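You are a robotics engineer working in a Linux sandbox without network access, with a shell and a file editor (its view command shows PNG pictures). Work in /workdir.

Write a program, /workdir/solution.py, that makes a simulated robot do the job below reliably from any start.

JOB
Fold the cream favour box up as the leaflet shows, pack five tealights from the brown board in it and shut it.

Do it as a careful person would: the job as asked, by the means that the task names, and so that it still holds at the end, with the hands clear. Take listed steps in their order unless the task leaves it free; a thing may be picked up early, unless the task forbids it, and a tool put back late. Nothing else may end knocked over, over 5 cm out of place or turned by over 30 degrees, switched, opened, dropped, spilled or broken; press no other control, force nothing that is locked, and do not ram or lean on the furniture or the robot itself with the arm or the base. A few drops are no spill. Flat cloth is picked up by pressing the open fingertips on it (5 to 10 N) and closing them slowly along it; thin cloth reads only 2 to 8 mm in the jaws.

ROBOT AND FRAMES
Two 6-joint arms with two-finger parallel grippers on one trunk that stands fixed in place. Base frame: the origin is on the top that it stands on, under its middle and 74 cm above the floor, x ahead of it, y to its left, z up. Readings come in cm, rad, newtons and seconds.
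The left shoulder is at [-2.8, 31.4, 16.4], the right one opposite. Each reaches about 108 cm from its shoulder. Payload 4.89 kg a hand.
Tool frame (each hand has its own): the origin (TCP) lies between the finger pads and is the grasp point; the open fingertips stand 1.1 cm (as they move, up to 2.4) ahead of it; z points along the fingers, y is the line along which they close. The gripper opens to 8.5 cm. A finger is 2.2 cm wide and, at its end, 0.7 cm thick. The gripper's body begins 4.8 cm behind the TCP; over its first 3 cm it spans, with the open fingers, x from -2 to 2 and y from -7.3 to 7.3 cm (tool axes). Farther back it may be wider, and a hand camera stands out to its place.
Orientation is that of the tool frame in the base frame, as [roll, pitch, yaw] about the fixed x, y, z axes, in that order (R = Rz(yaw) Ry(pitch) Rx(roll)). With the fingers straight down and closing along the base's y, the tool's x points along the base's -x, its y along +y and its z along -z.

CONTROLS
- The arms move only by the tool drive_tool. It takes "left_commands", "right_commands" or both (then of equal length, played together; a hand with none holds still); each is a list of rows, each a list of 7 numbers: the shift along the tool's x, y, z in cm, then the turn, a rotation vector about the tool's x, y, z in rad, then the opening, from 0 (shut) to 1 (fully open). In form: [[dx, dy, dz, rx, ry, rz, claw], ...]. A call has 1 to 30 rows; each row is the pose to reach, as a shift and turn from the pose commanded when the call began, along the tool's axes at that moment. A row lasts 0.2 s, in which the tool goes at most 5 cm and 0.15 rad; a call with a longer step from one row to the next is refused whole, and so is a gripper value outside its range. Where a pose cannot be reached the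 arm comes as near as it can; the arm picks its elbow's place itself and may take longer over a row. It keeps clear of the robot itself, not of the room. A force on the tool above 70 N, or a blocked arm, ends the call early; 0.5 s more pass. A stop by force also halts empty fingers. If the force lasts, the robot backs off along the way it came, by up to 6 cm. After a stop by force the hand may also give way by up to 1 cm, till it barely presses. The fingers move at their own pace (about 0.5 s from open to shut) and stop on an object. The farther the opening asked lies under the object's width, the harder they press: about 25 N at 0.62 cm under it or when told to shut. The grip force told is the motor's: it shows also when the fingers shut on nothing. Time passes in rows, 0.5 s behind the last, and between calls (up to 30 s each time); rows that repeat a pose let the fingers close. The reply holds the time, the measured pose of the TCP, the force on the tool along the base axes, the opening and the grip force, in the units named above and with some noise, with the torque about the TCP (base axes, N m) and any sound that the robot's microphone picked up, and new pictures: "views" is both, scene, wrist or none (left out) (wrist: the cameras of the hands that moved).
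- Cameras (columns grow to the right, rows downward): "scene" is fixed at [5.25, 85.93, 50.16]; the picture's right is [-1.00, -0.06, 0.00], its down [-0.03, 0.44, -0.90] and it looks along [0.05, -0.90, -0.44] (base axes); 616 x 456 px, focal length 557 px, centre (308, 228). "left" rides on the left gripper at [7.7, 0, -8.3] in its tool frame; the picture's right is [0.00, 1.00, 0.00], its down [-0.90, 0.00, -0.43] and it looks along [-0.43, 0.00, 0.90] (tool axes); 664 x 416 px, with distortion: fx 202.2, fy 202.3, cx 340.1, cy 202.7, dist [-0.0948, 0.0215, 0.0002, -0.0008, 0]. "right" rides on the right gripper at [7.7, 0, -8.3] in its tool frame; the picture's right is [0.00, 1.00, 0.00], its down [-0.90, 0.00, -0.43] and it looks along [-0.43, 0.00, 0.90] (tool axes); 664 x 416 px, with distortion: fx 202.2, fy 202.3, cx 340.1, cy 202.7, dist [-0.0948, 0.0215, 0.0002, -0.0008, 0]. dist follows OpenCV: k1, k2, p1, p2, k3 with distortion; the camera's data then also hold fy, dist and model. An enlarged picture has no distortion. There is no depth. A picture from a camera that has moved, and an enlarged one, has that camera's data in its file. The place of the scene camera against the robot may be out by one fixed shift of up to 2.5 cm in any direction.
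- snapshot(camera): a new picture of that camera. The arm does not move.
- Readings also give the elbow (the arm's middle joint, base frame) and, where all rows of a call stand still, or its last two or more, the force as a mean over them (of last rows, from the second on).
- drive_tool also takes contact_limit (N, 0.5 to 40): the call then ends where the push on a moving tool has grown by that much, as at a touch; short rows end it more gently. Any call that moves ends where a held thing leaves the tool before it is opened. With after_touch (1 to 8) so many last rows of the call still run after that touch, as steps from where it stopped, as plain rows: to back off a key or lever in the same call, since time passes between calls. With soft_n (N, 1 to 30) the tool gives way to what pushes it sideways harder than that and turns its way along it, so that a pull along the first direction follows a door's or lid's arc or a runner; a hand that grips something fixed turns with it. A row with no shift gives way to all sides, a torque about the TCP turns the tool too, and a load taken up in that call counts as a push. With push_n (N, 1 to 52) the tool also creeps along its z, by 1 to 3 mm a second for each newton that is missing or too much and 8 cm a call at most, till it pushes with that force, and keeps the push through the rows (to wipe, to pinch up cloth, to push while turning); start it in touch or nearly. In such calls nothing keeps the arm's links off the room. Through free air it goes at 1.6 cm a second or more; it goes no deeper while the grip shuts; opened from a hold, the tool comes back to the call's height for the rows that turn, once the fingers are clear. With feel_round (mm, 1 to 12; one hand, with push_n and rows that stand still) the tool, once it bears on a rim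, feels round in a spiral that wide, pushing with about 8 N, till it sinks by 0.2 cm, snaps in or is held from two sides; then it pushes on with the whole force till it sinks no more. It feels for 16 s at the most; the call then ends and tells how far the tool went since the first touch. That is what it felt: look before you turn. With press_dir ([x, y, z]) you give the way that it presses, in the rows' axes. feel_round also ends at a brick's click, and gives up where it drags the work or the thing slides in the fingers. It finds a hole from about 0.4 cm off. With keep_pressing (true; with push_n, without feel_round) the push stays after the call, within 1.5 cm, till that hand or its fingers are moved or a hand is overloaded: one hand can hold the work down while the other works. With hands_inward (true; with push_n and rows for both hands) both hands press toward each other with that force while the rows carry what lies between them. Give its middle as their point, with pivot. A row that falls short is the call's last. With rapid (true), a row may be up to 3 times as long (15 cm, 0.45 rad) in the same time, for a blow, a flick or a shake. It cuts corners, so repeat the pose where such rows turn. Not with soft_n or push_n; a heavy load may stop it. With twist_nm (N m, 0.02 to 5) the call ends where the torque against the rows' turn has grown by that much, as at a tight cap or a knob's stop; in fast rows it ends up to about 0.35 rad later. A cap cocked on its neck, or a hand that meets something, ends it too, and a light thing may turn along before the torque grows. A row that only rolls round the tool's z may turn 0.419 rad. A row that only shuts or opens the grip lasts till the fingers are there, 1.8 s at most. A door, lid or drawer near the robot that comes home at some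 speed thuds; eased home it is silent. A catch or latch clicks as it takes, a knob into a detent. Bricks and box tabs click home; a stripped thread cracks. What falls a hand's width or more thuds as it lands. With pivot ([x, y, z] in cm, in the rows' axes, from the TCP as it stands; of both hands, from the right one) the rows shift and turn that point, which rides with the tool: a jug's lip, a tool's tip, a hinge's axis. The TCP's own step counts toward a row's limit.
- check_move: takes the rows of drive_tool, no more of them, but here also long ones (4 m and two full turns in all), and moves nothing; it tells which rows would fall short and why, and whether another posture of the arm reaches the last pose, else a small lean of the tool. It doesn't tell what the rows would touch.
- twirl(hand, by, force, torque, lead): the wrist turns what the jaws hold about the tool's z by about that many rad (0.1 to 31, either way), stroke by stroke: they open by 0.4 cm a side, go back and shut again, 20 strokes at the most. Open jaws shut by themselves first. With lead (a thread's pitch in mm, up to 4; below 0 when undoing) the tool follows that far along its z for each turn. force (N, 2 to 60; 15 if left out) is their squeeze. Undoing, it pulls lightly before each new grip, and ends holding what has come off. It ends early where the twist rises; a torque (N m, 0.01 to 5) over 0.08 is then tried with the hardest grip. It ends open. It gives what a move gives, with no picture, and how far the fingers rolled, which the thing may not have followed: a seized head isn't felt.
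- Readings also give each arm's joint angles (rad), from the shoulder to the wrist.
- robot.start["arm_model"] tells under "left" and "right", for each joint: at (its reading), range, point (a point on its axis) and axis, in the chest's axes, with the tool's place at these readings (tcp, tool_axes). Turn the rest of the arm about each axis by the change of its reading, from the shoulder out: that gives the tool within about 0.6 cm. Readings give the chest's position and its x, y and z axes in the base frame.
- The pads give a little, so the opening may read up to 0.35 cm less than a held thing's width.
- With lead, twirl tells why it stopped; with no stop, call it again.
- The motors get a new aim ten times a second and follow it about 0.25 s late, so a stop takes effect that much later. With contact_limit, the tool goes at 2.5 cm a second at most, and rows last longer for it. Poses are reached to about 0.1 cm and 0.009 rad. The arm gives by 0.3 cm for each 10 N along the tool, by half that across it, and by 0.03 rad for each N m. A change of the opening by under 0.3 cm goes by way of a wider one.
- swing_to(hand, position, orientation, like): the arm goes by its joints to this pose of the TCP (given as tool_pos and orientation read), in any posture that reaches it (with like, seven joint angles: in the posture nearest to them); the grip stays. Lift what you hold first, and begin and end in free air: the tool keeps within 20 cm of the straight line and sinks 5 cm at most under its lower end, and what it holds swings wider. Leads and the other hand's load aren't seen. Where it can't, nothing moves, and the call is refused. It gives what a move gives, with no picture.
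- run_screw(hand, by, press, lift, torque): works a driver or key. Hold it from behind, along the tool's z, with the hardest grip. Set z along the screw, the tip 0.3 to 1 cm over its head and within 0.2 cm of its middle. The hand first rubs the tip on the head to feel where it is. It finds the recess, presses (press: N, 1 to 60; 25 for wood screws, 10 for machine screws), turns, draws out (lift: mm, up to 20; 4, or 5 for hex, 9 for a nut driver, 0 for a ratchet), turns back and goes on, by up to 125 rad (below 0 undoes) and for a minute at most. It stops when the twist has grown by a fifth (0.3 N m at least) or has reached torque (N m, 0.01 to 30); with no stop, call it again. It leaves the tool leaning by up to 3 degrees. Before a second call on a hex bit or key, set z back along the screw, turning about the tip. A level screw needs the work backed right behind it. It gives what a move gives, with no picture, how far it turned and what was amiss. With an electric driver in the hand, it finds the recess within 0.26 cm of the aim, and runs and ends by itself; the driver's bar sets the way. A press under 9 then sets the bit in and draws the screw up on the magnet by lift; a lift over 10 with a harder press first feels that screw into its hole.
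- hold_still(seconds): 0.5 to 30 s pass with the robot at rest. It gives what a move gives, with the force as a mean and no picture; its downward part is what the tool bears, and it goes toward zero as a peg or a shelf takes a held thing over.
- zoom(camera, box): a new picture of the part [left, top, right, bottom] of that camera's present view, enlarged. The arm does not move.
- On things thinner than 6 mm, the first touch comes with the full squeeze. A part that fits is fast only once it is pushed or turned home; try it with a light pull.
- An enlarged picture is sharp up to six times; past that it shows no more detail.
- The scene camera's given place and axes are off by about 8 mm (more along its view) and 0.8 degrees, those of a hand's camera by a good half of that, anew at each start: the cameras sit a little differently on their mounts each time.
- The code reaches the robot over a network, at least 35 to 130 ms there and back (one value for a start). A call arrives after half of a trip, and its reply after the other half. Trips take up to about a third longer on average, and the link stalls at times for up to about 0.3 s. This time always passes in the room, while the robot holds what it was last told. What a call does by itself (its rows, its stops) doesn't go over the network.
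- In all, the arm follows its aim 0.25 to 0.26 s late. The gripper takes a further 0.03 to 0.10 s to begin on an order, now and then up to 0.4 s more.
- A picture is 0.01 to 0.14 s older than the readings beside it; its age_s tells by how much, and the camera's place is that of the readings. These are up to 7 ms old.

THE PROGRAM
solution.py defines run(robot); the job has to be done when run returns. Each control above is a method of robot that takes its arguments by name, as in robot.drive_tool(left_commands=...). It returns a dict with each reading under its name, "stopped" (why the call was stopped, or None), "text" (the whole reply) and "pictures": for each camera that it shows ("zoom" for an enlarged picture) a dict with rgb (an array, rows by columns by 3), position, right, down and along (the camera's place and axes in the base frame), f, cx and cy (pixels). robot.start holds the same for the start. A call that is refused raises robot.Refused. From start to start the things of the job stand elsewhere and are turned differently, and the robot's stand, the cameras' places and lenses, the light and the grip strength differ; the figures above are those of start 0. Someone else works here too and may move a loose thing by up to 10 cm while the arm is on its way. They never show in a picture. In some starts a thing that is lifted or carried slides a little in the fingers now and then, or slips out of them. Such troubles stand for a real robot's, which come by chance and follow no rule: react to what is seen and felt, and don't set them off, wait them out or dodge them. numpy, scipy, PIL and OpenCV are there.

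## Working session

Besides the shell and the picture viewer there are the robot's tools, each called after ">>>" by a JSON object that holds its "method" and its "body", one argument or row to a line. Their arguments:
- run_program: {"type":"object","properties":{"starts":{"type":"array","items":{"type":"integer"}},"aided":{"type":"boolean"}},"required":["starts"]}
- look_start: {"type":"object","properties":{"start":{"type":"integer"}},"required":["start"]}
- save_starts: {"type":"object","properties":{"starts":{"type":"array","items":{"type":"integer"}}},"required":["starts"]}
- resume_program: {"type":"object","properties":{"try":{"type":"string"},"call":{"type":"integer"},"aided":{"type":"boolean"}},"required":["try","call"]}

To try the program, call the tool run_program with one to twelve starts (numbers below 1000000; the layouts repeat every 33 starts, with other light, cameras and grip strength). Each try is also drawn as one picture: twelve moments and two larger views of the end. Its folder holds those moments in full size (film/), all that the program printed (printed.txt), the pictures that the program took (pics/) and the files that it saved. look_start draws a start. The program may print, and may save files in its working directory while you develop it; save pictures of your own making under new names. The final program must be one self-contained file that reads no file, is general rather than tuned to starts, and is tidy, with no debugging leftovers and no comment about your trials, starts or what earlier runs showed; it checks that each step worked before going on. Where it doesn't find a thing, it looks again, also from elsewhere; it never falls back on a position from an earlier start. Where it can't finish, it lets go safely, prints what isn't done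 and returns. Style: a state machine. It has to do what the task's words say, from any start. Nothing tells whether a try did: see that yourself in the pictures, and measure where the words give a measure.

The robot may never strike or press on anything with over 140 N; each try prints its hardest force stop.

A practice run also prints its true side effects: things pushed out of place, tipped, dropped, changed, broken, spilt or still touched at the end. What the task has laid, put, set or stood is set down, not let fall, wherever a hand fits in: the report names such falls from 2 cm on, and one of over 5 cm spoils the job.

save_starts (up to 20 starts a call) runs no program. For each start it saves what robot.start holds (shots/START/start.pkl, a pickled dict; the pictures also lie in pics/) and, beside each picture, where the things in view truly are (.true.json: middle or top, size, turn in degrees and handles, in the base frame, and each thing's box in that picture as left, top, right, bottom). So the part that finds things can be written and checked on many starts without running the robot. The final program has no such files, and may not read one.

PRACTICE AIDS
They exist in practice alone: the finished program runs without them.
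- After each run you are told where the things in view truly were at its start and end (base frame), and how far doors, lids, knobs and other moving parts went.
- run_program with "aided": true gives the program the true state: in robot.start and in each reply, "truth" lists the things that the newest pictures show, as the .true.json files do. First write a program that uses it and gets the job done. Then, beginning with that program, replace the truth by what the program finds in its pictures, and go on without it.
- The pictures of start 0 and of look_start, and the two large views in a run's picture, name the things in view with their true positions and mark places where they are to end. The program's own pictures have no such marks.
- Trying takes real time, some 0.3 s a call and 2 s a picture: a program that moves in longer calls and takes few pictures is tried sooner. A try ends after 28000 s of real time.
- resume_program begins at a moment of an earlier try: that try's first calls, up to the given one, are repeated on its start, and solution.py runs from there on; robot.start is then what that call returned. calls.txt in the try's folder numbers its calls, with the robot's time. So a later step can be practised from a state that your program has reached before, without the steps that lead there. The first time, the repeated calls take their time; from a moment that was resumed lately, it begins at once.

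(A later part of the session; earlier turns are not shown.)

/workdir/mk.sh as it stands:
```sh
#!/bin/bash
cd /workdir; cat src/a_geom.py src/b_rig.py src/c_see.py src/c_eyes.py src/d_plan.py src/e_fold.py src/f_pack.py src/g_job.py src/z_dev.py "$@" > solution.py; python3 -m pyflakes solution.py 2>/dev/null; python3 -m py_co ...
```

>>> {"method": "run_program", "body": {
  "starts": [2001,2002,2003,2004,2005,2006,2007,2008,2009,2010,2011,2012]
}}

```text
start 2001: the program ran to its end; ended at 1043 s after 474 calls; force stops 0; side effects: none; picture: runs/059_start2001/film.png
truly, at the start (base frame, cm): cream favour box middle [6.4, -23.9, 0.2], turned -33.0 degrees; tealight middle [15.1, 30.7, 1.9], turned -52.0 degrees; cream favour box inside top [6.5, -23.8, 0.3], turned -33.0 degrees; tealight middle [18.3, 22.3, 1.9], turned -35.0 degrees; tealight middle [3.3, 16.7, 1.9], turned -86.0 degrees; tealight middle [9.2, 23.7, 1.9], turned -69.0 degrees; tealight middle [0.1, 25.1, 1.9], turned -103.0 degrees; large taped parcel middle [25.0, 78.0, 9.0], turned 178.0 degrees; cream favour box lid flap middle [21.0, -1.8, 0.2], turned to 0.0 degrees (shut 90.0, open 0.0); cream favour box right lid wing middle [25.1, -14.1, 0.2], turned to 0.0 degrees (shut 90.0, open 0.0); brown board middle [9.2, 23.7, 0.5], turned -69.0 degrees; cream favour box lid middle [16.4, -8.8, 0.2], turned to 0.0 degrees (shut 90.0, open 0.0)
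truly, at the end (base frame, cm): cream favour box middle [17.1, -5.0, 0.2], turned -161.0 degrees; tealight middle [22.4, -6.3, 1.3], turned 164.0 degrees; tealight middle [16.9, -8.2, 1.3], turned 162.0 degrees; tealight middle [12.6, -7.0, 1.3], turned 13.0 degrees; cream favour box wall top middle [15.1, 1.0, 5.4], turned to 91.2 degrees (shut 90.0, open 0.0); cream favour box front wall middle [15.0, 1.3, 2.8], turned to 89.5 degrees (shut 90.0, open 0.0); cream favour box inner wall middle [15.2, 0.6, 2.8], turned to 88.0 degrees (shut 90.0, open 0.0); cream favour box lid flap middle [15.3, 0.2, 3.0], turned to 86.4 degrees (shut 90.0, open 0.0); cream favour box lid middle [17.3, -5.7, 5.3], turned to 93.4 degrees (shut 90.0, open 0.0); cream favour box left lid wing middle [24.8, -2.9, 3.4], turned to 95.4 degrees (shut 90.0, open 0.0); cream favour box left side middle [25.3, -2.3, 2.8], turned to 90.4 degrees (shut 90.0, open 0.0); brown board middle [9.2, 23.7, 0.5], turned -69.0 degrees; cream favour box right side middle [8.9, -7.8, 2.8], turned to 89.9 degrees (shut 90.0, open 0.0); cream favour box left back ear middle [24.5, -9.2, 2.8], turned to 89.5 degrees (shut 90.0, open 0.0); cream favour box right back ear middle [13.7, -12.9, 2.8], turned to 89.5 degrees (shut 90.0, open 0.0); cream favour box back wall middle [19.3, -11.5, 2.8], turned to 87.7 degrees (shut 90.0, open 0.0)
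truly, parts that move: cream favour box lid flap turns from 90 (shut) to 0 (open) degrees: 0 at the start, 0 to 126.8 on the way, 86.4 at the end; cream favour box right lid wing turns from 90 (shut) to 0 (open) degrees: 0 at the start, 0 to 158.5 on the way, 94.3 at the end; cream favour box lid turns from 90 (shut) to 0 (open) degrees: 0 at the start, -0.5 to 93.6 on the way, 93.4 at the end; cream favour box right back ear turns from 90 (shut) to 0 (open) degrees: 0 at the start, -59 to 150.3 on the way, 89.5 at the end; cream favour box back wall turns from 90 (shut) to 0 (open) degrees: -0 at the start, -0.6 to 90.5 on the way, 87.7 at the end; cream favour box left side turns from 90 (shut) to 0 (open) degrees: -0 at the start, -0 to 154 on the way, 90.4 at the end; cream favour box front wall turns from 90 (shut) to 0 (open) degrees: -0 at the start, -0.1 to 90.5 on the way, 89.5 at the end; cream favour box left back ear turns from 90 (shut) to 0 (open) degrees: 0 at the start, -56 to 149.6 on the way, 89.5 at the end
The box is folded, packed and shut.

start 2002: the program ran to its end; ended at 1074 s after 487 calls; force stops 0; side effects: none; picture: runs/059_start2002/film.png
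truly, at the start (base frame, cm): cream favour box middle [5.4, 20.5, 0.2], turned -155.0 degrees; tealight middle [3.6, -16.6, 1.9], turned -110.0 degrees; cream favour box inside top [5.4, 20.4, 0.3], turned -155.0 degrees; tealight middle [19.1, -12.6, 1.9], turned -59.0 degrees; tealight middle [21.3, -21.3, 1.9], turned -42.0 degrees; tealight middle [5.8, -25.3, 1.9], turned -93.0 degrees; tealight middle [12.5, -18.9, 1.9], turned -76.0 degrees; box leaflet middle [39.2, 14.3, 13.3], turned -90.0 degrees; cream favour box left lid wing middle [22.4, 8.1, 0.2], turned to 0.0 degrees (shut 90.0, open 0.0); cream favour box lid flap middle [16.6, -3.5, 0.2], turned to 0.0 degrees (shut 90.0, open 0.0); cream favour box left back ear middle [19.5, 16.9, 0.2], turned to 0.0 degrees (shut 90.0, open 0.0)
truly, at the end (base frame, cm): cream favour box middle [18.6, 10.7, 0.2], turned 74.0 degrees; cream favour box inside top [18.4, 10.8, 0.3], turned 74.0 degrees; cream favour box wall top middle [24.7, 8.9, 5.5], turned to 85.6 degrees (shut 90.0, open 0.0); cream favour box left front ear middle [23.1, 3.4, 2.8], turned to 89.6 degrees (shut 90.0, open 0.0); cream favour box front wall middle [25.0, 8.8, 2.8], turned to 89.5 degrees (shut 90.0, open 0.0); cream favour box inner wall middle [24.3, 9.0, 2.9], turned to 93.6 degrees (shut 90.0, open 0.0); cream favour box lid flap middle [23.9, 9.2, 2.7], turned to 84.9 degrees (shut 90.0, open 0.0); box leaflet middle [39.2, 14.3, 13.3], turned -90.0 degrees; cream favour box lid middle [17.9, 10.9, 5.2], turned to 94.8 degrees (shut 90.0, open 0.0); cream favour box left lid wing middle [15.9, 3.2, 3.2], turned to 95.6 degrees (shut 90.0, open 0.0); cream favour box left side middle [16.2, 2.4, 2.8], turned to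 89.8 degrees (shut 90.0, open 0.0); cream favour box right side middle [21.0, 19.0, 2.8], turned to 89.8 degrees (shut 90.0, open 0.0); cream favour box back wall middle [12.1, 12.6, 2.8], turned to 87.8 degrees (shut 90.0, open 0.0); brown board middle [12.5, -18.9, 0.5], turned -76.0 degrees
truly, parts that move: cream favour box left lid wing turns from 90 (shut) to 0 (open) degrees: 0 at the start, 0 to 160.5 on the way, 95.6 at the end; cream favour box lid flap turns from 90 (shut) to 0 (open) degrees: 0 at the start, 0 to 126.4 on the way, 84.9 at the end; cream favour box left back ear turns from 90 (shut) to 0 (open) degrees: 0 at the start, -59.1 to 148.9 on the way, 87.8 at the end; cream favour box back wall turns from 90 (shut) to 0 (open) degrees: -0 at the start, -0.4 to 90.5 on the way, 87.8 at the end; cream favour box right back ear turns from 90 (shut) to 0 (open) degrees: 0 at the start, -52.7 to 150.1 on the way, 88.1 at the end; cream favour box right side turns from 90 (shut) to 0 (open) degrees: -0 at the start, -0 to 153 on the way, 89.8 at the end; cream favour box lid turns from 90 (shut) to 0 (open) degrees: -0 at the start, -0.1 to 94.8 on the way, 94.8 at the end; cream favour box left side turns from 90 (shut) to 0 (open) degrees: -0 at the start, -0 to 154.9 on the way, 89.8 at the end
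The box is folded, packed and shut.

start 2003: the program ran to its end; ended at 998 s after 450 calls; force stops 0; side effects: none; picture: runs/059_start2003/film.png
truly, at the start (base frame, cm): cream favour box middle [17.6, 26.2, 0.2], turned 159.0 degrees; tealight middle [17.4, -20.1, 1.9], turned -119.0 degrees; cream favour box inside top [17.6, 26.1, 0.3], turned 159.0 degrees; tealight middle [12.7, -12.3, 1.9], turned -153.0 degrees; tealight middle [26.6, -20.1, 1.9], turned -102.0 degrees; tealight middle [22.2, -28.0, 1.9], turned -85.0 degrees; tealight middle [8.3, -20.1, 1.9], turned -136.0 degrees; box leaflet middle [47.4, 3.9, 13.3], turned -93.0 degrees; cream favour box left back ear middle [24.9, 13.5, 0.2], turned to 0.0 degrees (shut 90.0, open 0.0); cream favour box left lid wing middle [20.6, 5.4, 0.2], turned to 0.0 degrees (shut 90.0, open 0.0); cream favour box left side middle [28.2, 22.2, 0.2], turned to -0.0 degrees (shut 90.0, open 0.0); cream favour box left front ear middle [31.5, 30.8, 0.2], turned to -0.0 degrees (shut 90.0, open 0.0)
truly, at the end (base frame, cm): cream favour box inside top [22.8, -2.2, 0.3], turned -25.0 degrees; cream favour box lid middle [23.0, -1.7, 5.5], turned to 92.2 degrees (shut 90.0, open 0.0); cream favour box wall top middle [20.0, -8.2, 5.5], turned to 90.5 degrees (shut 90.0, open 0.0); cream favour box back wall middle [25.5, 3.8, 2.8], turned to 87.6 degrees (shut 90.0, open 0.0); cream favour box right side middle [30.6, -6.0, 2.8], turned to 90.2 degrees (shut 90.0, open 0.0); cream favour box lid flap middle [20.4, -7.4, 3.3], turned to 87.5 degrees (shut 90.0, open 0.0); cream favour box left lid wing middle [15.6, 1.3, 3.5], turned to 96.9 degrees (shut 90.0, open 0.0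); cream favour box inner wall middle [20.2, -7.8, 2.8], turned to 88.7 degrees (shut 90.0, open 0.0); cream favour box front wall middle [19.9, -8.5, 2.8], turned to 89.5 degrees (shut 90.0, open 0.0); cream favour box left side middle [14.8, 1.2, 2.8], turned to 89.9 degrees (shut 90.0, open 0.0); box leaflet middle [47.4, 3.9, 13.3], turned -93.0 degrees; brown board middle [17.4, -20.2, 0.5], turned -119.0 degrees
truly, parts that move: cream favour box left back ear turns from 90 (shut) to 0 (open) degrees: 0 at the start, -45.3 to 149.1 on the way, 89.5 at the end; cream favour box left lid wing turns from 90 (shut) to 0 (open) degrees: 0 at the start, 0 to 162.6 on the way, 96.9 at the end; cream favour box left side turns from 90 (shut) to 0 (open) degrees: -0 at the start, -0 to 151 on the way, 89.9 at the end; cream favour box left front ear turns from 90 (shut) to 0 (open) degrees: -0 at the start, -45.3 to 149.8 on the way, 90 at the end; cream favour box back wall turns from 90 (shut) to 0 (open) degrees: -0 at the start, -0.2 to 90.5 on the way, 87.6 at the end; cream favour box lid turns from 90 (shut) to 0 (open) degrees: -0 at the start, -0.1 to 92.8 on the way, 92.2 at the end; cream favour box right back ear turns from 90 (shut) to 0 (open) degrees: 0 at the start, -58 to 150.1 on the way, 89.5 at the end; cream favour box right side turns from 90 (shut) to 0 (open) degrees: -0 at the start, -0 to 154.6 on the way, 90.2 at the end
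The box is folded, packed and shut.

start 2004: the program ran to its end; ended at 1036 s after 476 calls; force stops 0; side effects: none; picture: runs/059_start2004/film.png
truly, at the start (base frame, cm): cream favour box middle [14.9, 22.2, 0.2], turned -179.0 degrees; tealight middle [6.6, -13.4, 1.9], turned -118.0 degrees; cream favour box inside top [14.9, 22.1, 0.3], turned -179.0 degrees; tealight middle [23.4, -20.8, 1.9], turned -50.0 degrees; tealight middle [7.5, -22.4, 1.9], turned -101.0 degrees; tealight middle [22.5, -11.8, 1.9], turned -67.0 degrees; tealight middle [15.0, -17.1, 1.9], turned -84.0 degrees; box leaflet middle [43.4, -2.6, 13.3], turned -96.0 degrees; cream favour box left lid wing middle [25.4, 4.0, 0.2], turned to 0.0 degrees (shut 90.0, open 0.0); cream favour box left back ear middle [26.4, 13.2, 0.2], turned to 0.0 degrees (shut 90.0, open 0.0); cream favour box left side middle [26.2, 22.5, 0.2], turned to -0.0 degrees (shut 90.0, open 0.0); cream favour box lid middle [15.3, 4.1, 0.2], turned to -0.0 degrees (shut 90.0, open 0.0); cream favour box lid flap middle [15.4, -4.2, 0.2], turned to 0.0 degrees (shut 90.0, open 0.0); cream favour box back wall middle [15.1, 12.9, 0.2], turned to -0.0 degrees (shut 90.0, open 0.0); cream favour box left front ear middle [26.1, 31.7, 0.2], turned to -0.0 degrees (shut 90.0, open 0.0); brown board middle [15.0, -17.1, 0.5], turned -84.0 degrees
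truly, at the end (base frame, cm): cream favour box middle [22.0, 1.9, 0.2], turned 3.0 degrees; cream favour box inside top [22.0, 2.1, 0.3], turned 3.0 degrees; cream favour box wall top middle [22.3, -4.4, 5.4], turned to 94.5 degrees (shut 90.0, open 0.0); cream favour box front wall middle [22.4, -4.8, 2.8], turned to 89.5 degrees (shut 90.0, open 0.0); cream favour box inner wall middle [22.3, -4.1, 2.8], turned to 84.7 degrees (shut 90.0, open 0.0); brown board middle [15.0, -17.1, 0.5], turned -84.0 degrees; cream favour box lid middle [22.0, 2.6, 5.2], turned to 94.1 degrees (shut 90.0, open 0.0); cream favour box right lid wing middle [30.0, 2.8, 3.3], turned to 96.2 degrees (shut 90.0, open 0.0); cream favour box right side middle [30.7, 2.4, 2.8], turned to 89.8 degrees (shut 90.0, open 0.0); cream favour box left lid wing middle [14.0, 2.0, 3.3], turned to 97.1 degrees (shut 90.0, open 0.0); cream favour box left side middle [13.4, 1.5, 2.8], turned to 90.1 degrees (shut 90.0, open 0.0); box leaflet middle [43.4, -2.6, 13.3], turned -96.0 degrees; cream favour box back wall middle [21.7, 8.7, 2.8], turned to 87.8 degrees (shut 90.0, open 0.0)
truly, parts that move: cream favour box left lid wing turns from 90 (shut) to 0 (open) degrees: 0 at the start, 0 to 163.4 on the way, 97.1 at the end; cream favour box left back ear turns from 90 (shut) to 0 (open) degrees: 0 at the start, -70.7 to 147.2 on the way, 87.4 at the end; cream favour box left side turns from 90 (shut) to 0 (open) degrees: -0 at the start, -0 to 158.5 on the way, 90.1 at the end; cream favour box lid turns from 90 (shut) to 0 (open) degrees: -0 at the start, -0 to 94.4 on the way, 94.1 at the end; cream favour box lid flap turns from 90 (shut) to 0 (open) degrees: 0 at the start, 0 to 130.4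 on the way, 85.6 at the end; cream favour box back wall turns from 90 (shut) to 0 (open) degrees: -0 at the start, -0.7 to 90.5 on the way, 87.8 at the end; cream favour box left front ear turns from 90 (shut) to 0 (open) degrees: -0 at the start, -70.8 to 149.4 on the way, 89.6 at the end; cream favour box right back ear turns from 90 (shut) to 0 (open) degrees: 0 at the start, -59.4 to 149.8 on the way, 87.5 at the end
fold_side: the edge is not where it was seen
The box is folded, packed and shut.

start 2005: the program ran to its end; ended at 954 s after 447 calls; force stops 0; side effects: none; picture: runs/059_start2005/film.png
truly, at the start (base frame, cm): cream favour box middle [18.0, 27.5, 0.2], turned -8.0 degrees; box leaflet middle [48.3, -0.5, 13.3], turned -93.0 degrees; cream favour box right front ear middle [27.9, 16.7, 0.2], turned to -0.0 degrees (shut 90.0, open 0.0); cream favour box right side middle [29.2, 25.9, 0.2], turned to -0.0 degrees (shut 90.0, open 0.0); cream favour box inner wall middle [15.9, 12.4, 0.2], turned to 0.0 degrees (shut 90.0, open 0.0); cream favour box wall top middle [16.3, 15.3, 0.2], turned to -0.0 degrees (shut 90.0, open 0.0); cream favour box front wall middle [16.7, 18.2, 0.2], turned to -0.0 degrees (shut 90.0, open 0.0); cream favour box right back ear middle [30.5, 35.0, 0.2], turned to 0.0 degrees (shut 90.0, open 0.0)
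truly, at the end (base frame, cm): cream favour box lid middle [22.2, 13.0, 5.3], turned to 93.9 degrees (shut 90.0, open 0.0); cream favour box wall top middle [19.3, 6.6, 5.4], turned to 93.4 degrees (shut 90.0, open 0.0); cream favour box back wall middle [24.6, 18.6, 2.8], turned to 87.7 degrees (shut 90.0, open 0.0); cream favour box left side middle [14.0, 15.8, 2.8], turned to 89.9 degrees (shut 90.0, open 0.0); cream favour box lid flap middle [19.7, 7.3, 2.9], turned to 85.9 degrees (shut 90.0, open 0.0); cream favour box inner wall middle [19.5, 6.9, 2.8], turned to 85.8 degrees (shut 90.0, open 0.0); cream favour box front wall middle [19.2, 6.2, 2.8], turned to 89.5 degrees (shut 90.0, open 0.0); cream favour box right lid wing middle [29.4, 9.6, 3.3], turned to 96.5 degrees (shut 90.0, open 0.0); cream favour box right side middle [29.8, 8.9, 2.8], turned to 90.4 degrees (shut 90.0, open 0.0); box leaflet middle [48.3, -0.5, 13.3], turned -93.0 degrees; brown board middle [11.4, -17.0, 0.5], turned 88.0 degrees
truly, parts that move: cream favour box right front ear turns from 90 (shut) to 0 (open) degrees: -0 at the start, -41.1 to 145.2 on the way, 89.6 at the end; cream favour box right side turns from 90 (shut) to 0 (open) degrees: -0 at the start, -0 to 150 on the way, 90.4 at the end; cream favour box inner wall turns from 90 (shut) to 0 (open) degrees: 0 at the start, 0 to 109.2 on the way, 85.8 at the end; cream favour box wall top turns from 90 (shut) to 0 (open) degrees: -0 at the start, -0 to 98.2 on the way, 93.4 at the end; cream favour box front wall turns from 90 (shut) to 0 (open) degrees: -0 at the start, -0.1 to 90.5 on the way, 89.5 at the end; cream favour box right back ear turns from 90 (shut) to 0 (open) degrees: 0 at the start, -41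 to 145.6 on the way, 89.5 at the end; cream favour box back wall turns from 90 (shut) to 0 (open) degrees: -0 at the start, -0.7 to 90.5 on the way, 87.7 at the end; cream favour box left side turns from 90 (shut) to 0 (open) degrees: -0 at the start, -0 to 151.9 on the way, 89.9 at the end
The box is folded, packed and shut.

start 2006: the program ran to its end; ended at 1065 s after 494 calls; force stops 0; side effects: none; picture: runs/059_start2006/film.png
truly, at the start (base frame, cm): cream favour box middle [14.2, 23.2, 0.2], turned -170.0 degrees; tealight middle [19.4, -20.4, 1.9], turned 53.0 degrees; cream favour box inside top [14.3, 23.1, 0.3], turned -170.0 degrees; tealight middle [3.9, -10.6, 1.9], turned 121.0 degrees; tealight middle [3.4, -19.5, 1.9], turned 104.0 degrees; tealight middle [11.7, -15.5, 1.9], turned 87.0 degrees; tealight middle [19.9, -11.4, 1.9], turned 70.0 degrees; box leaflet middle [45.1, 9.7, 13.3], turned -85.0 degrees; cream favour box left lid wing middle [27.4, 6.8, 0.2], turned to 0.0 degrees (shut 90.0, open 0.0)
truly, at the end (base frame, cm): cream favour box middle [23.0, 5.5, 0.2], turned 49.0 degrees; cream favour box wall top middle [27.8, 1.4, 5.5], turned to 81.1 degrees (shut 90.0, open 0.0); cream favour box front wall middle [28.1, 1.2, 2.8], turned to 89.5 degrees (shut 90.0, open 0.0); cream favour box inner wall middle [27.5, 1.6, 2.9], turned to 98.0 degrees (shut 90.0, open 0.0); cream favour box lid middle [22.4, 6.0, 5.4], turned to 93.0 degrees (shut 90.0, open 0.0); cream favour box left lid wing middle [17.5, -0.2, 3.4], turned to 98.2 degrees (shut 90.0, open 0.0); cream favour box left side middle [17.4, -1.0, 2.8], turned to 90.5 degrees (shut 90.0, open 0.0); cream favour box right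 side middle [28.6, 12.1, 2.8], turned to 89.9 degrees (shut 90.0, open 0.0); box leaflet middle [45.1, 9.7, 13.3], turned -85.0 degrees; cream favour box back wall middle [17.8, 9.9, 2.8], turned to 87.7 degrees (shut 90.0, open 0.0); brown board middle [11.7, -15.5, 0.5], turned 87.0 degrees
truly, parts that move: cream favour box left lid wing turns from 90 (shut) to 0 (open) degrees: 0 at the start, -0.1 to 164.8 on the way, 98.2 at the end; cream favour box left back ear turns from 90 (shut) to 0 (open) degrees: 0 at the start, -67.9 to 148.8 on the way, 88.1 at the end; cream favour box left side turns from 90 (shut) to 0 (open) degrees: -0 at the start, -0 to 157.7 on the way, 90.5 at the end; cream favour box back wall turns from 90 (shut) to 0 (open) degrees: -0 at the start, -0.8 to 90.5 on the way, 87.7 at the end; cream favour box lid turns from 90 (shut) to 0 (open) degrees: -0 at the start, -0.2 to 93 on the way, 93 at the end; cream favour box right back ear turns from 90 (shut) to 0 (open) degrees: 0 at the start, -55.3 to 150.2 on the way, 87.8 at the end; cream favour box right side turns from 90 (shut) to 0 (open) degrees: -0 at the start, -0 to 153.8 on the way, 89.9 at the end; cream favour box front wall turns from 90 (shut) to 0 (open) degrees: -0 at the start, -0.1 to 90.5 on the way, 89.5 at the end
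fold_side: the edge is not where it was seen
fold_lid_flap: the edge is not where it was seen
The box is folded, packed and shut.

start 2007: the program ran to its end; ended at 1260 s after 523 calls; force stops 0; side effects: none; picture: runs/059_start2007/film.png
truly, at the start (base frame, cm): cream favour box middle [8.3, 22.3, 0.2], turned 160.0 degrees; tealight middle [27.9, -23.8, 1.9], turned -62.0 degrees; tealight middle [13.0, -13.1, 1.9], turned -130.0 degrees; box leaflet middle [42.4, 20.6, 13.3], turned -96.0 degrees
truly, at the end (base frame, cm): cream favour box middle [19.9, 6.5, 0.2], turned 65.0 degrees; cream favour box wall top middle [25.7, 3.8, 5.5], turned to 83.1 degrees (shut 90.0, open 0.0); cream favour box front wall middle [26.0, 3.6, 2.8], turned to 89.5 degrees (shut 90.0, open 0.0); cream favour box inner wall middle [25.3, 3.9, 2.9], turned to 96.0 degrees (shut 90.0, open 0.0); cream favour box lid middle [19.3, 6.8, 5.3], turned to 93.7 degrees (shut 90.0, open 0.0); cream favour box left lid wing middle [16.1, -0.5, 3.3], turned to 96.0 degrees (shut 90.0, open 0.0); cream favour box left side middle [16.2, -1.3, 2.8], turned to 89.8 degrees (shut 90.0, open 0.0); cream favour box right side middle [23.6, 14.3, 2.8], turned to 89.9 degrees (shut 90.0, open 0.0); cream favour box left back ear middle [11.8, 4.0, 2.8], turned to 89.5 degrees (shut 90.0, open 0.0); brown board middle [20.4, -18.5, 0.5], turned -96.0 degrees; cream favour box back wall middle [13.8, 9.4, 2.8], turned to 87.7 degrees (shut 90.0, open 0.0); box leaflet middle [42.4, 20.6, 13.3], turned -96.0 degrees
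truly, parts that move: cream favour box back wall turns from 90 (shut) to 0 (open) degrees: -0 at the start, -0.7 to 90.5 on the way, 87.7 at the end; cream favour box left back ear turns from 90 (shut) to 0 (open) degrees: 0 at the start, -58.3 to 148.8 on the way, 89.5 at the end; cream favour box left side turns from 90 (shut) to 0 (open) degrees: -0 at the start, -0 to 154.7 on the way, 89.8 at the end; cream favour box lid turns from 90 (shut) to 0 (open) degrees: -0 at the start, -0.3 to 93.7 on the way, 93.7 at the end; cream favour box right back ear turns from 90 (shut) to 0 (open) degrees: 0 at the start, -56.5 to 149.3 on the way, 87.8 at the end; cream favour box right side turns from 90 (shut) to 0 (open) degrees: -0 at the start, -0 to 154.1 on the way, 89.9 at the end; cream favour box front wall turns from 90 (shut) to 0 (open) degrees: -0 at the start, -0.1 to 90.5 on the way, 89.5 at the end; cream favour box left lid wing turns from 90 (shut) to 0 (open) degrees: 0 at the start, 0 to 161.1 on the way, 96 at the end
fold_lid_flap: there is no room to work
fold_lid_flap: there is no room to work
fold_lid_flap: there is no room to work
The box is folded, packed and shut.

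start 2008: the program ran to its end; ended at 1149 s after 498 calls; force stops 0; side effects: none; picture: runs/059_start2008/film.png
truly, at the start (base frame, cm): cream favour box middle [3.8, 21.4, 0.2], turned 143.0 degrees; tealight middle [8.8, -23.7, 1.9], turned -82.0 degrees; cream favour box inside top [3.7, 21.2, 0.3], turned 143.0 degrees; tealight middle [1.4, -29.2, 1.9], turned -99.0 degrees; tealight middle [0.3, -20.3, 1.9], turned -116.0 degrees; tealight middle [17.3, -27.1, 1.9], turned -48.0 degrees; tealight middle [16.1, -18.1, 1.9], turned -65.0 degrees; box leaflet middle [37.1, 18.4, 13.3], turned -85.0 degrees
truly, at the end (base frame, cm): cream favour box middle [14.4, 8.4, 0.2], turned -16.0 degrees; cream favour box wall top middle [12.7, 2.3, 5.5], turned to 86.9 degrees (shut 90.0, open 0.0); cream favour box front wall middle [12.6, 2.0, 2.8], turned to 89.5 degrees (shut 90.0, open 0.0); cream favour box inner wall middle [12.8, 2.7, 2.9], turned to 92.3 degrees (shut 90.0, open 0.0); cream favour box lid flap middle [12.9, 3.1, 3.2], turned to 87.0 degrees (shut 90.0, open 0.0); cream favour box lid middle [14.6, 9.1, 5.4], turned to 92.7 degrees (shut 90.0, open 0.0); cream favour box right lid wing middle [22.2, 6.6, 3.5], turned to 96.3 degrees (shut 90.0, open 0.0); cream favour box right side middle [22.7, 6.0, 2.8], turned to 89.9 degrees (shut 90.0, open 0.0); cream favour box left side middle [6.1, 10.8, 2.8], turned to 90.0 degrees (shut 90.0, open 0.0); cream favour box back wall middle [16.3, 14.9, 2.8], turned to 87.7 degrees (shut 90.0, open 0.0); brown board middle [8.8, -23.7, 0.5], turned -82.0 degrees; box leaflet middle [37.1, 18.4, 13.3], turned -85.0 degrees
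truly, parts that move: cream favour box back wall turns from 90 (shut) to 0 (open) degrees: -0 at the start, -0.7 to 90.5 on the way, 87.7 at the end; cream favour box left back ear turns from 90 (shut) to 0 (open) degrees: 0 at the start, -52.2 to 150.1 on the way, 87.8 at the end; cream favour box left side turns from 90 (shut) to 0 (open) degrees: -0 at the start, -0 to 152.9 on the way, 90 at the end; cream favour box lid turns from 90 (shut) to 0 (open) degrees: -0 at the start, -0 to 93 on the way, 92.7 at the end; cream favour box right back ear turns from 90 (shut) to 0 (open) degrees: 0 at the start, -68 to 149.5 on the way, 90 at the end; cream favour box right side turns from 90 (shut) to 0 (open) degrees: 0 at the start, 0 to 157.7 on the way, 89.9 at the end; cream favour box front wall turns from 90 (shut) to 0 (open) degrees: -0 at the start, -0.2 to 90.5 on the way, 89.5 at the end; cream favour box left lid wing turns from 90 (shut) to 0 (open) degrees: 0 at the start, 0 to 158.7 on the way, 94.2 at the end
The box is folded, packed and shut.

start 2009: the program ran to its end; ended at 1050 s after 423 calls; force stops 0; side effects: none; picture: runs/059_start2009/film.png
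truly, at the start (base frame, cm): cream favour box middle [16.7, -26.5, 0.2], turned 169.0 degrees; tealight middle [15.4, 20.0, 1.9], turned 54.0 degrees; cream favour box inside top [16.7, -26.6, 0.3], turned 169.0 degrees; tealight middle [15.8, 29.0, 1.9], turned 71.0 degrees; tealight middle [7.6, 24.9, 1.9], turned 88.0 degrees; cream favour box inner wall middle [19.6, -11.5, 0.2], turned to 0.0 degrees (shut 90.0, open 0.0); cream favour box left front ear middle [29.6, -19.5, 0.2], turned to -0.0 degrees (shut 90.0, open 0.0); cream favour box wall top middle [19.0, -14.4, 0.2], turned to -0.0 degrees (shut 90.0, open 0.0); large taped parcel middle [30.0, 83.0, 9.0], turned 178.0 degrees; cream favour box front wall middle [18.5, -17.3, 0.2], turned to -0.0 degrees (shut 90.0, open 0.0)
truly, at the end (base frame, cm): cream favour box middle [21.4, -6.9, 0.2], turned -152.0 degrees; tealight middle [15.4, 20.0, 1.9], turned 54.0 degrees; cream favour box inside top [21.4, -7.0, 0.3], turned -152.0 degrees; tealight middle [-0.2, 29.7, 1.9], turned 122.0 degrees; tealight middle [-0.6, 20.7, 1.9], turned 105.0 degrees; tealight middle [15.8, 29.0, 1.9], turned 71.0 degrees; tealight middle [7.6, 24.9, 1.9], turned 88.0 degrees; cream favour box right back ear middle [19.3, -15.2, 2.7], turned to 87.7 degrees (shut 90.0, open 0.0); cream favour box right side middle [13.7, -10.9, 2.8], turned to 91.3 degrees (shut 90.0, open 0.0); cream favour box inner wall middle [17.4, 0.6, 5.6], turned to 67.0 degrees (shut 90.0, open 0.0); cream favour box left back ear middle [29.4, -10.0, 2.7], turned to 85.6 degrees (shut 90.0, open 0.0); cream favour box right front ear middle [13.4, -3.9, 2.7], turned to 89.2 degrees (shut 90.0, open 0.0); cream favour box left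 side middle [29.0, -2.9, 2.8], turned to 91.3 degrees (shut 90.0, open 0.0); cream favour box back wall middle [25.7, -15.1, 0.2], turned to 0.0 degrees (shut 90.0, open 0.0); cream favour box wall top middle [16.4, 2.6, 4.0], turned to 41.4 degrees (shut 90.0, open 0.0); cream favour box left front ear middle [23.4, 1.4, 2.7], turned to 88.0 degrees (shut 90.0, open 0.0)
truly, parts that move: cream favour box inner wall turns from 90 (shut) to 0 (open) degrees: 0 at the start, 0 to 124.1 on the way, 67 at the end; cream favour box left front ear turns from 90 (shut) to 0 (open) degrees: -0 at the start, -65.4 to 149.3 on the way, 88 at the end; cream favour box wall top turns from 90 (shut) to 0 (open) degrees: -0 at the start, -0 to 96.6 on the way, 41.4 at the end; cream favour box front wall turns from 90 (shut) to 0 (open) degrees: -0 at the start, -0.1 to 91.2 on the way, 41.1 at the end; cream favour box back wall turns from 90 (shut) to 0 (open) degrees: -0 at the start, -1.1 to 1 on the way, 0 at the end; cream favour box left side turns from 90 (shut) to 0 (open) degrees: -0 at the start, -0 to 156.9 on the way, 91.3 at the end; cream favour box left back ear turns from 90 (shut) to 0 (open) degrees: 0 at the start, -65.4 to 149.7 on the way, 85.6 at the end; cream favour box lid turns from 90 (shut) to 0 (open) degrees: -0 at the start, -1.1 to -0 on the way, -0 at the end
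fold_front: the inner wall does not come down
fold_front: the inner wall does not come down
fold_front: the inner wall does not come down
fold_front: the inner wall does not come down
fold_front: the inner wall does not come down
Not done: the tray is not folded; the left wing is not folded; the right wing is not folded; the flap is not folded; only 0 tealights are packed; the lid is not shut

start 2010: the program ran to its end; ended at 1012 s after 468 calls; force stops 0; side effects: none; picture: runs/059_start2010/film.png
truly, at the start (base frame, cm): cream favour box middle [9.4, 27.0, 0.2], turned -7.0 degrees; tealight middle [21.8, -31.2, 1.9], turned -69.0 degrees; cream favour box inside top [9.4, 27.2, 0.3], turned -7.0 degrees; tealight middle [6.3, -27.6, 1.9], turned -120.0 degrees; tealight middle [15.1, -25.0, 1.9], turned -103.0 degrees; tealight middle [8.3, -18.9, 1.9], turned -137.0 degrees; tealight middle [23.9, -22.4, 1.9], turned -86.0 degrees; box leaflet middle [37.7, 10.3, 13.3], turned -97.0 degrees; cream favour box right front ear middle [19.5, 16.5, 0.2], turned to -0.0 degrees (shut 90.0, open 0.0); cream favour box right side middle [20.6, 25.7, 0.2], turned to -0.0 degrees (shut 90.0, open 0.0); brown board middle [15.1, -25.0, 0.5], turned -103.0 degrees
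truly, at the end (base frame, cm): cream favour box middle [16.2, 7.4, 0.2], turned 49.0 degrees; cream favour box wall top middle [21.0, 3.3, 5.5], turned to 91.0 degrees (shut 90.0, open 0.0); cream favour box front wall middle [21.2, 3.0, 2.8], turned to 89.5 degrees (shut 90.0, open 0.0); cream favour box inner wall middle [20.7, 3.5, 2.8], turned to 88.2 degrees (shut 90.0, open 0.0); cream favour box lid flap middle [20.4, 3.8, 3.1], turned to 86.8 degrees (shut 90.0, open 0.0); cream favour box lid middle [15.7, 7.9, 5.4], turned to 92.9 degrees (shut 90.0, open 0.0); cream favour box left lid wing middle [10.6, 1.7, 3.4], turned to 95.8 degrees (shut 90.0, open 0.0); cream favour box left side middle [10.5, 0.9, 2.8], turned to 90.0 degrees (shut 90.0, open 0.0); box leaflet middle [37.7, 10.3, 13.3], turned -97.0 degrees; cream favour box right side middle [21.9, 14.0, 2.8], turned to 89.7 degrees (shut 90.0, open 0.0); cream favour box back wall middle [11.1, 11.9, 2.8], turned to 87.7 degrees (shut 90.0, open 0.0); brown board middle [15.1, -25.0, 0.5], turned -103.0 degrees
truly, parts that move: cream favour box right front ear turns from 90 (shut) to 0 (open) degrees: -0 at the start, -39.7 to 150.9 on the way, 89.6 at the end; cream favour box right side turns from 90 (shut) to 0 (open) degrees: -0 at the start, -0 to 149.6 on the way, 89.7 at the end; cream favour box front wall turns from 90 (shut) to 0 (open) degrees: -0 at the start, -0.1 to 90.6 on the way, 89.5 at the end; cream favour box back wall turns from 90 (shut) to 0 (open) degrees: -0 at the start, -0.8 to 90.5 on the way, 87.7 at the end; cream favour box left side turns from 90 (shut) to 0 (open) degrees: -0 at the start, -0 to 155 on the way, 90 at the end; cream favour box wall top turns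 from 90 (shut) to 0 (open) degrees: -0 at the start, -0 to 97.8 on the way, 91 at the end; cream favour box right back ear turns from 90 (shut) to 0 (open) degrees: 0 at the start, -39.6 to 149.4 on the way, 87.8 at the end; cream favour box left front ear turns from 90 (shut) to 0 (open) degrees: -0 at the start, -59.5 to 150.2 on the way, 89.6 at the end
The box is folded, packed and shut.

start 2011: the program ran to its end; ended at 998 s after 412 calls; force stops 0; side effects: none; picture: runs/059_start2011/film.png
truly, at the start (base frame, cm): cream favour box middle [11.7, 22.5, 0.2], turned 171.0 degrees; tealight middle [3.3, -13.8, 1.9], turned -123.0 degrees; cream favour box inside top [11.7, 22.4, 0.3], turned 171.0 degrees; tealight middle [3.4, -22.8, 1.9], turned -106.0 degrees; tealight middle [11.3, -18.2, 1.9], turned -89.0 degrees; tealight middle [19.3, -13.7, 1.9], turned -72.0 degrees; tealight middle [19.4, -22.7, 1.9], turned -55.0 degrees; box leaflet middle [40.0, -3.4, 13.3], turned -98.0 degrees; cream favour box left lid wing middle [18.9, 2.8, 0.2], turned to 0.0 degrees (shut 90.0, open 0.0); cream favour box left back ear middle [21.4, 11.7, 0.2], turned to 0.0 degrees (shut 90.0, open 0.0)
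truly, at the end (base frame, cm): cream favour box middle [28.2, 26.9, 0.2], turned 105.0 degrees; tealight middle [3.3, -13.8, 1.9], turned -123.0 degrees; cream favour box inside top [28.1, 26.9, 0.3], turned 105.0 degrees; tealight middle [3.4, -22.8, 1.9], turned -106.0 degrees; tealight middle [11.3, -18.2, 1.9], turned -89.0 degrees; tealight middle [19.3, -13.7, 1.9], turned -72.0 degrees; tealight middle [19.4, -22.7, 1.9], turned -55.0 degrees; cream favour box inner wall middle [35.2, 28.7, 5.9], turned to 51.5 degrees (shut 90.0, open 0.0); cream favour box left back ear middle [23.3, 19.8, 2.8], turned to 85.9 degrees (shut 90.0, open 0.0); cream favour box left side middle [30.4, 18.6, 2.8], turned to 91.0 degrees (shut 90.0, open 0.0); cream favour box left front ear middle [35.8, 23.0, 2.8], turned to 89.0 degrees (shut 90.0, open 0.0); cream favour box right back ear middle [20.5, 30.8, 2.8], turned to 85.8 degrees (shut 90.0, open 0.0); cream favour box front wall middle [36.3, 29.0, 2.3], turned to 52.0 degrees (shut 90.0, open 0.0); cream favour box right side middle [26.1, 35.2, 2.8], turned to 90.9 degrees (shut 90.0, open 0.0); cream favour box right front ear middle [33.0, 34.0, 2.8], turned to 88.6 degrees (shut 90.0, open 0.0); cream favour box back wall middle [19.2, 24.6, 0.2], turned to -0.0 degrees (shut 90.0, open 0.0)
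truly, parts that move: cream favour box left lid wing turns from 90 (shut) to 0 (open) degrees: 0 at the start, 0 to 0.2 on the way, 0.2 at the end; cream favour box left back ear turns from 90 (shut) to 0 (open) degrees: 0 at the start, -61.1 to 149.2 on the way, 85.9 at the end; cream favour box left side turns from 90 (shut) to 0 (open) degrees: -0 at the start, -0 to 155.5 on the way, 91 at the end; cream favour box back wall turns from 90 (shut) to 0 (open) degrees: -0 at the start, -0.3 to 2.2 on the way, -0 at the end; cream favour box lid turns from 90 (shut) to 0 (open) degrees: -0 at the start, -0.1 to 1.1 on the way, -0 at the end; cream favour box right back ear turns from 90 (shut) to 0 (open) degrees: 0 at the start, -54.1 to 149.4 on the way, 85.8 at the end; cream favour box right side turns from 90 (shut) to 0 (open) degrees: -0 at the start, -0 to 154.4 on the way, 90.9 at the end; cream favour box front wall turns from 90 (shut) to 0 (open) degrees: -0 at the start, -0.2 to 90.6 on the way, 52 at the end
turn_ear: there is no room to work
fold_front: the inner wall does not come down
fold_front: the inner wall does not come down
fold_front: the inner wall does not come down
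fold_front: the inner wall does not come down
fold_front: the inner wall does not come down
Not done: the tray is not folded; the left wing is not folded; the right wing is not folded; the flap is not folded; only 0 tealights are packed; the lid is not shut

start 2012: the program ran to its end; ended at 976 s after 451 calls; force stops 0; side effects: none; picture: runs/059_start2012/film.png
truly, at the start (base frame, cm): cream favour box middle [8.5, 21.2, 0.2], turned 155.0 degrees; tealight middle [14.9, -23.9, 1.9], turned -45.0 degrees; cream favour box inside top [8.5, 21.0, 0.3], turned 155.0 degrees; tealight middle [20.9, -17.0, 1.9], turned -11.0 degrees; tealight middle [23.7, -25.7, 1.9], turned -28.0 degrees; tealight middle [18.1, -8.2, 1.9], turned 6.0 degrees; tealight middle [26.9, -10.0, 1.9], turned 23.0 degrees; box leaflet middle [49.4, 9.2, 13.3], turned -94.0 degrees
truly, at the end (base frame, cm): cream favour box middle [25.7, 5.0, 0.2], turned 14.0 degrees; cream favour box wall top middle [27.2, -1.2, 5.5], turned to 85.2 degrees (shut 90.0, open 0.0); cream favour box front wall middle [27.3, -1.5, 2.8], turned to 89.5 degrees (shut 90.0, open 0.0); cream favour box inner wall middle [27.1, -0.8, 2.9], turned to 94.0 degrees (shut 90.0, open 0.0); cream favour box lid flap middle [27.0, -0.3, 3.2], turned to 87.1 degrees (shut 90.0, open 0.0); cream favour box lid middle [25.5, 5.7, 5.4], turned to 92.7 degrees (shut 90.0, open 0.0); cream favour box right lid wing middle [33.3, 7.3, 3.5], turned to 96.8 degrees (shut 90.0, open 0.0); cream favour box right side middle [34.1, 7.1, 2.8], turned to 89.8 degrees (shut 90.0, open 0.0); brown board middle [20.9, -17.0, 0.5], turned -11.0 degrees; cream favour box left lid wing middle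 [17.8, 3.5, 3.5], turned to 95.1 degrees (shut 90.0, open 0.0); cream favour box left side middle [17.3, 2.9, 2.8], turned to 90.4 degrees (shut 90.0, open 0.0); cream favour box back wall middle [24.1, 11.6, 2.8], turned to 87.7 degrees (shut 90.0, open 0.0); box leaflet middle [49.4, 9.2, 13.3], turned -94.0 degrees
truly, parts that move: cream favour box back wall turns from 90 (shut) to 0 (open) degrees: -0 at the start, -0.3 to 90.5 on the way, 87.7 at the end; cream favour box left back ear turns from 90 (shut) to 0 (open) degrees: 0 at the start, -56.3 to 148.9 on the way, 87.9 at the end; cream favour box left side turns from 90 (shut) to 0 (open) degrees: -0 at the start, -0 to 154.1 on the way, 90.4 at the end; cream favour box lid turns from 90 (shut) to 0 (open) degrees: -0 at the start, -0.2 to 92.7 on the way, 92.7 at the end; cream favour box right back ear turns from 90 (shut) to 0 (open) degrees: 0 at the start, -55.3 to 149.5 on the way, 89.6 at the end; cream favour box right side turns from 90 (shut) to 0 (open) degrees: -0 at the start, -0 to 153.8 on the way, 89.8 at the end; cream favour box left lid wing turns from 90 (shut) to 0 (open) degrees: 0 at the start, 0 to 159.8 on the way, 95.1 at the end; cream favour box front wall turns from 90 (shut) to 0 (open) degrees: -0 at the start, -0.1 to 90.5 on the way, 89.5 at the end
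The box is folded, packed and shut.
```

```bash
cd /workdir && cp solution.py tmp/final_059.py && cp -r src src_059 && ./mk.sh; ls runs/059_start2009/pics | grep png | tr '\n' ' ' | tail -c 600
```

```text
png 207_right.png 222_right.png 224_right.png 231_right.png 234_right.png 240_left.png 241_right.png 279_left.png 280_right.png 283_left.png 284_right.png 288_left.png 291_right.png 297_left.png 298_right.png 324_left.png 325_right.png 328_left.png 329_right.png 333_left.png 336_right.png 342_left.png 343_right.png 370_left.png 371_right.png 374_left.png 375_right.png 379_left.png 382_right.png 388_left.png 389_right.png 415_left.png 416_right.png 420_left.png 421_right.png 424_left.png 427_right.png 434_left.png 435_right.png 467_left.png 468_right.png 471_left.png 472_right.png 476_left.png 
```

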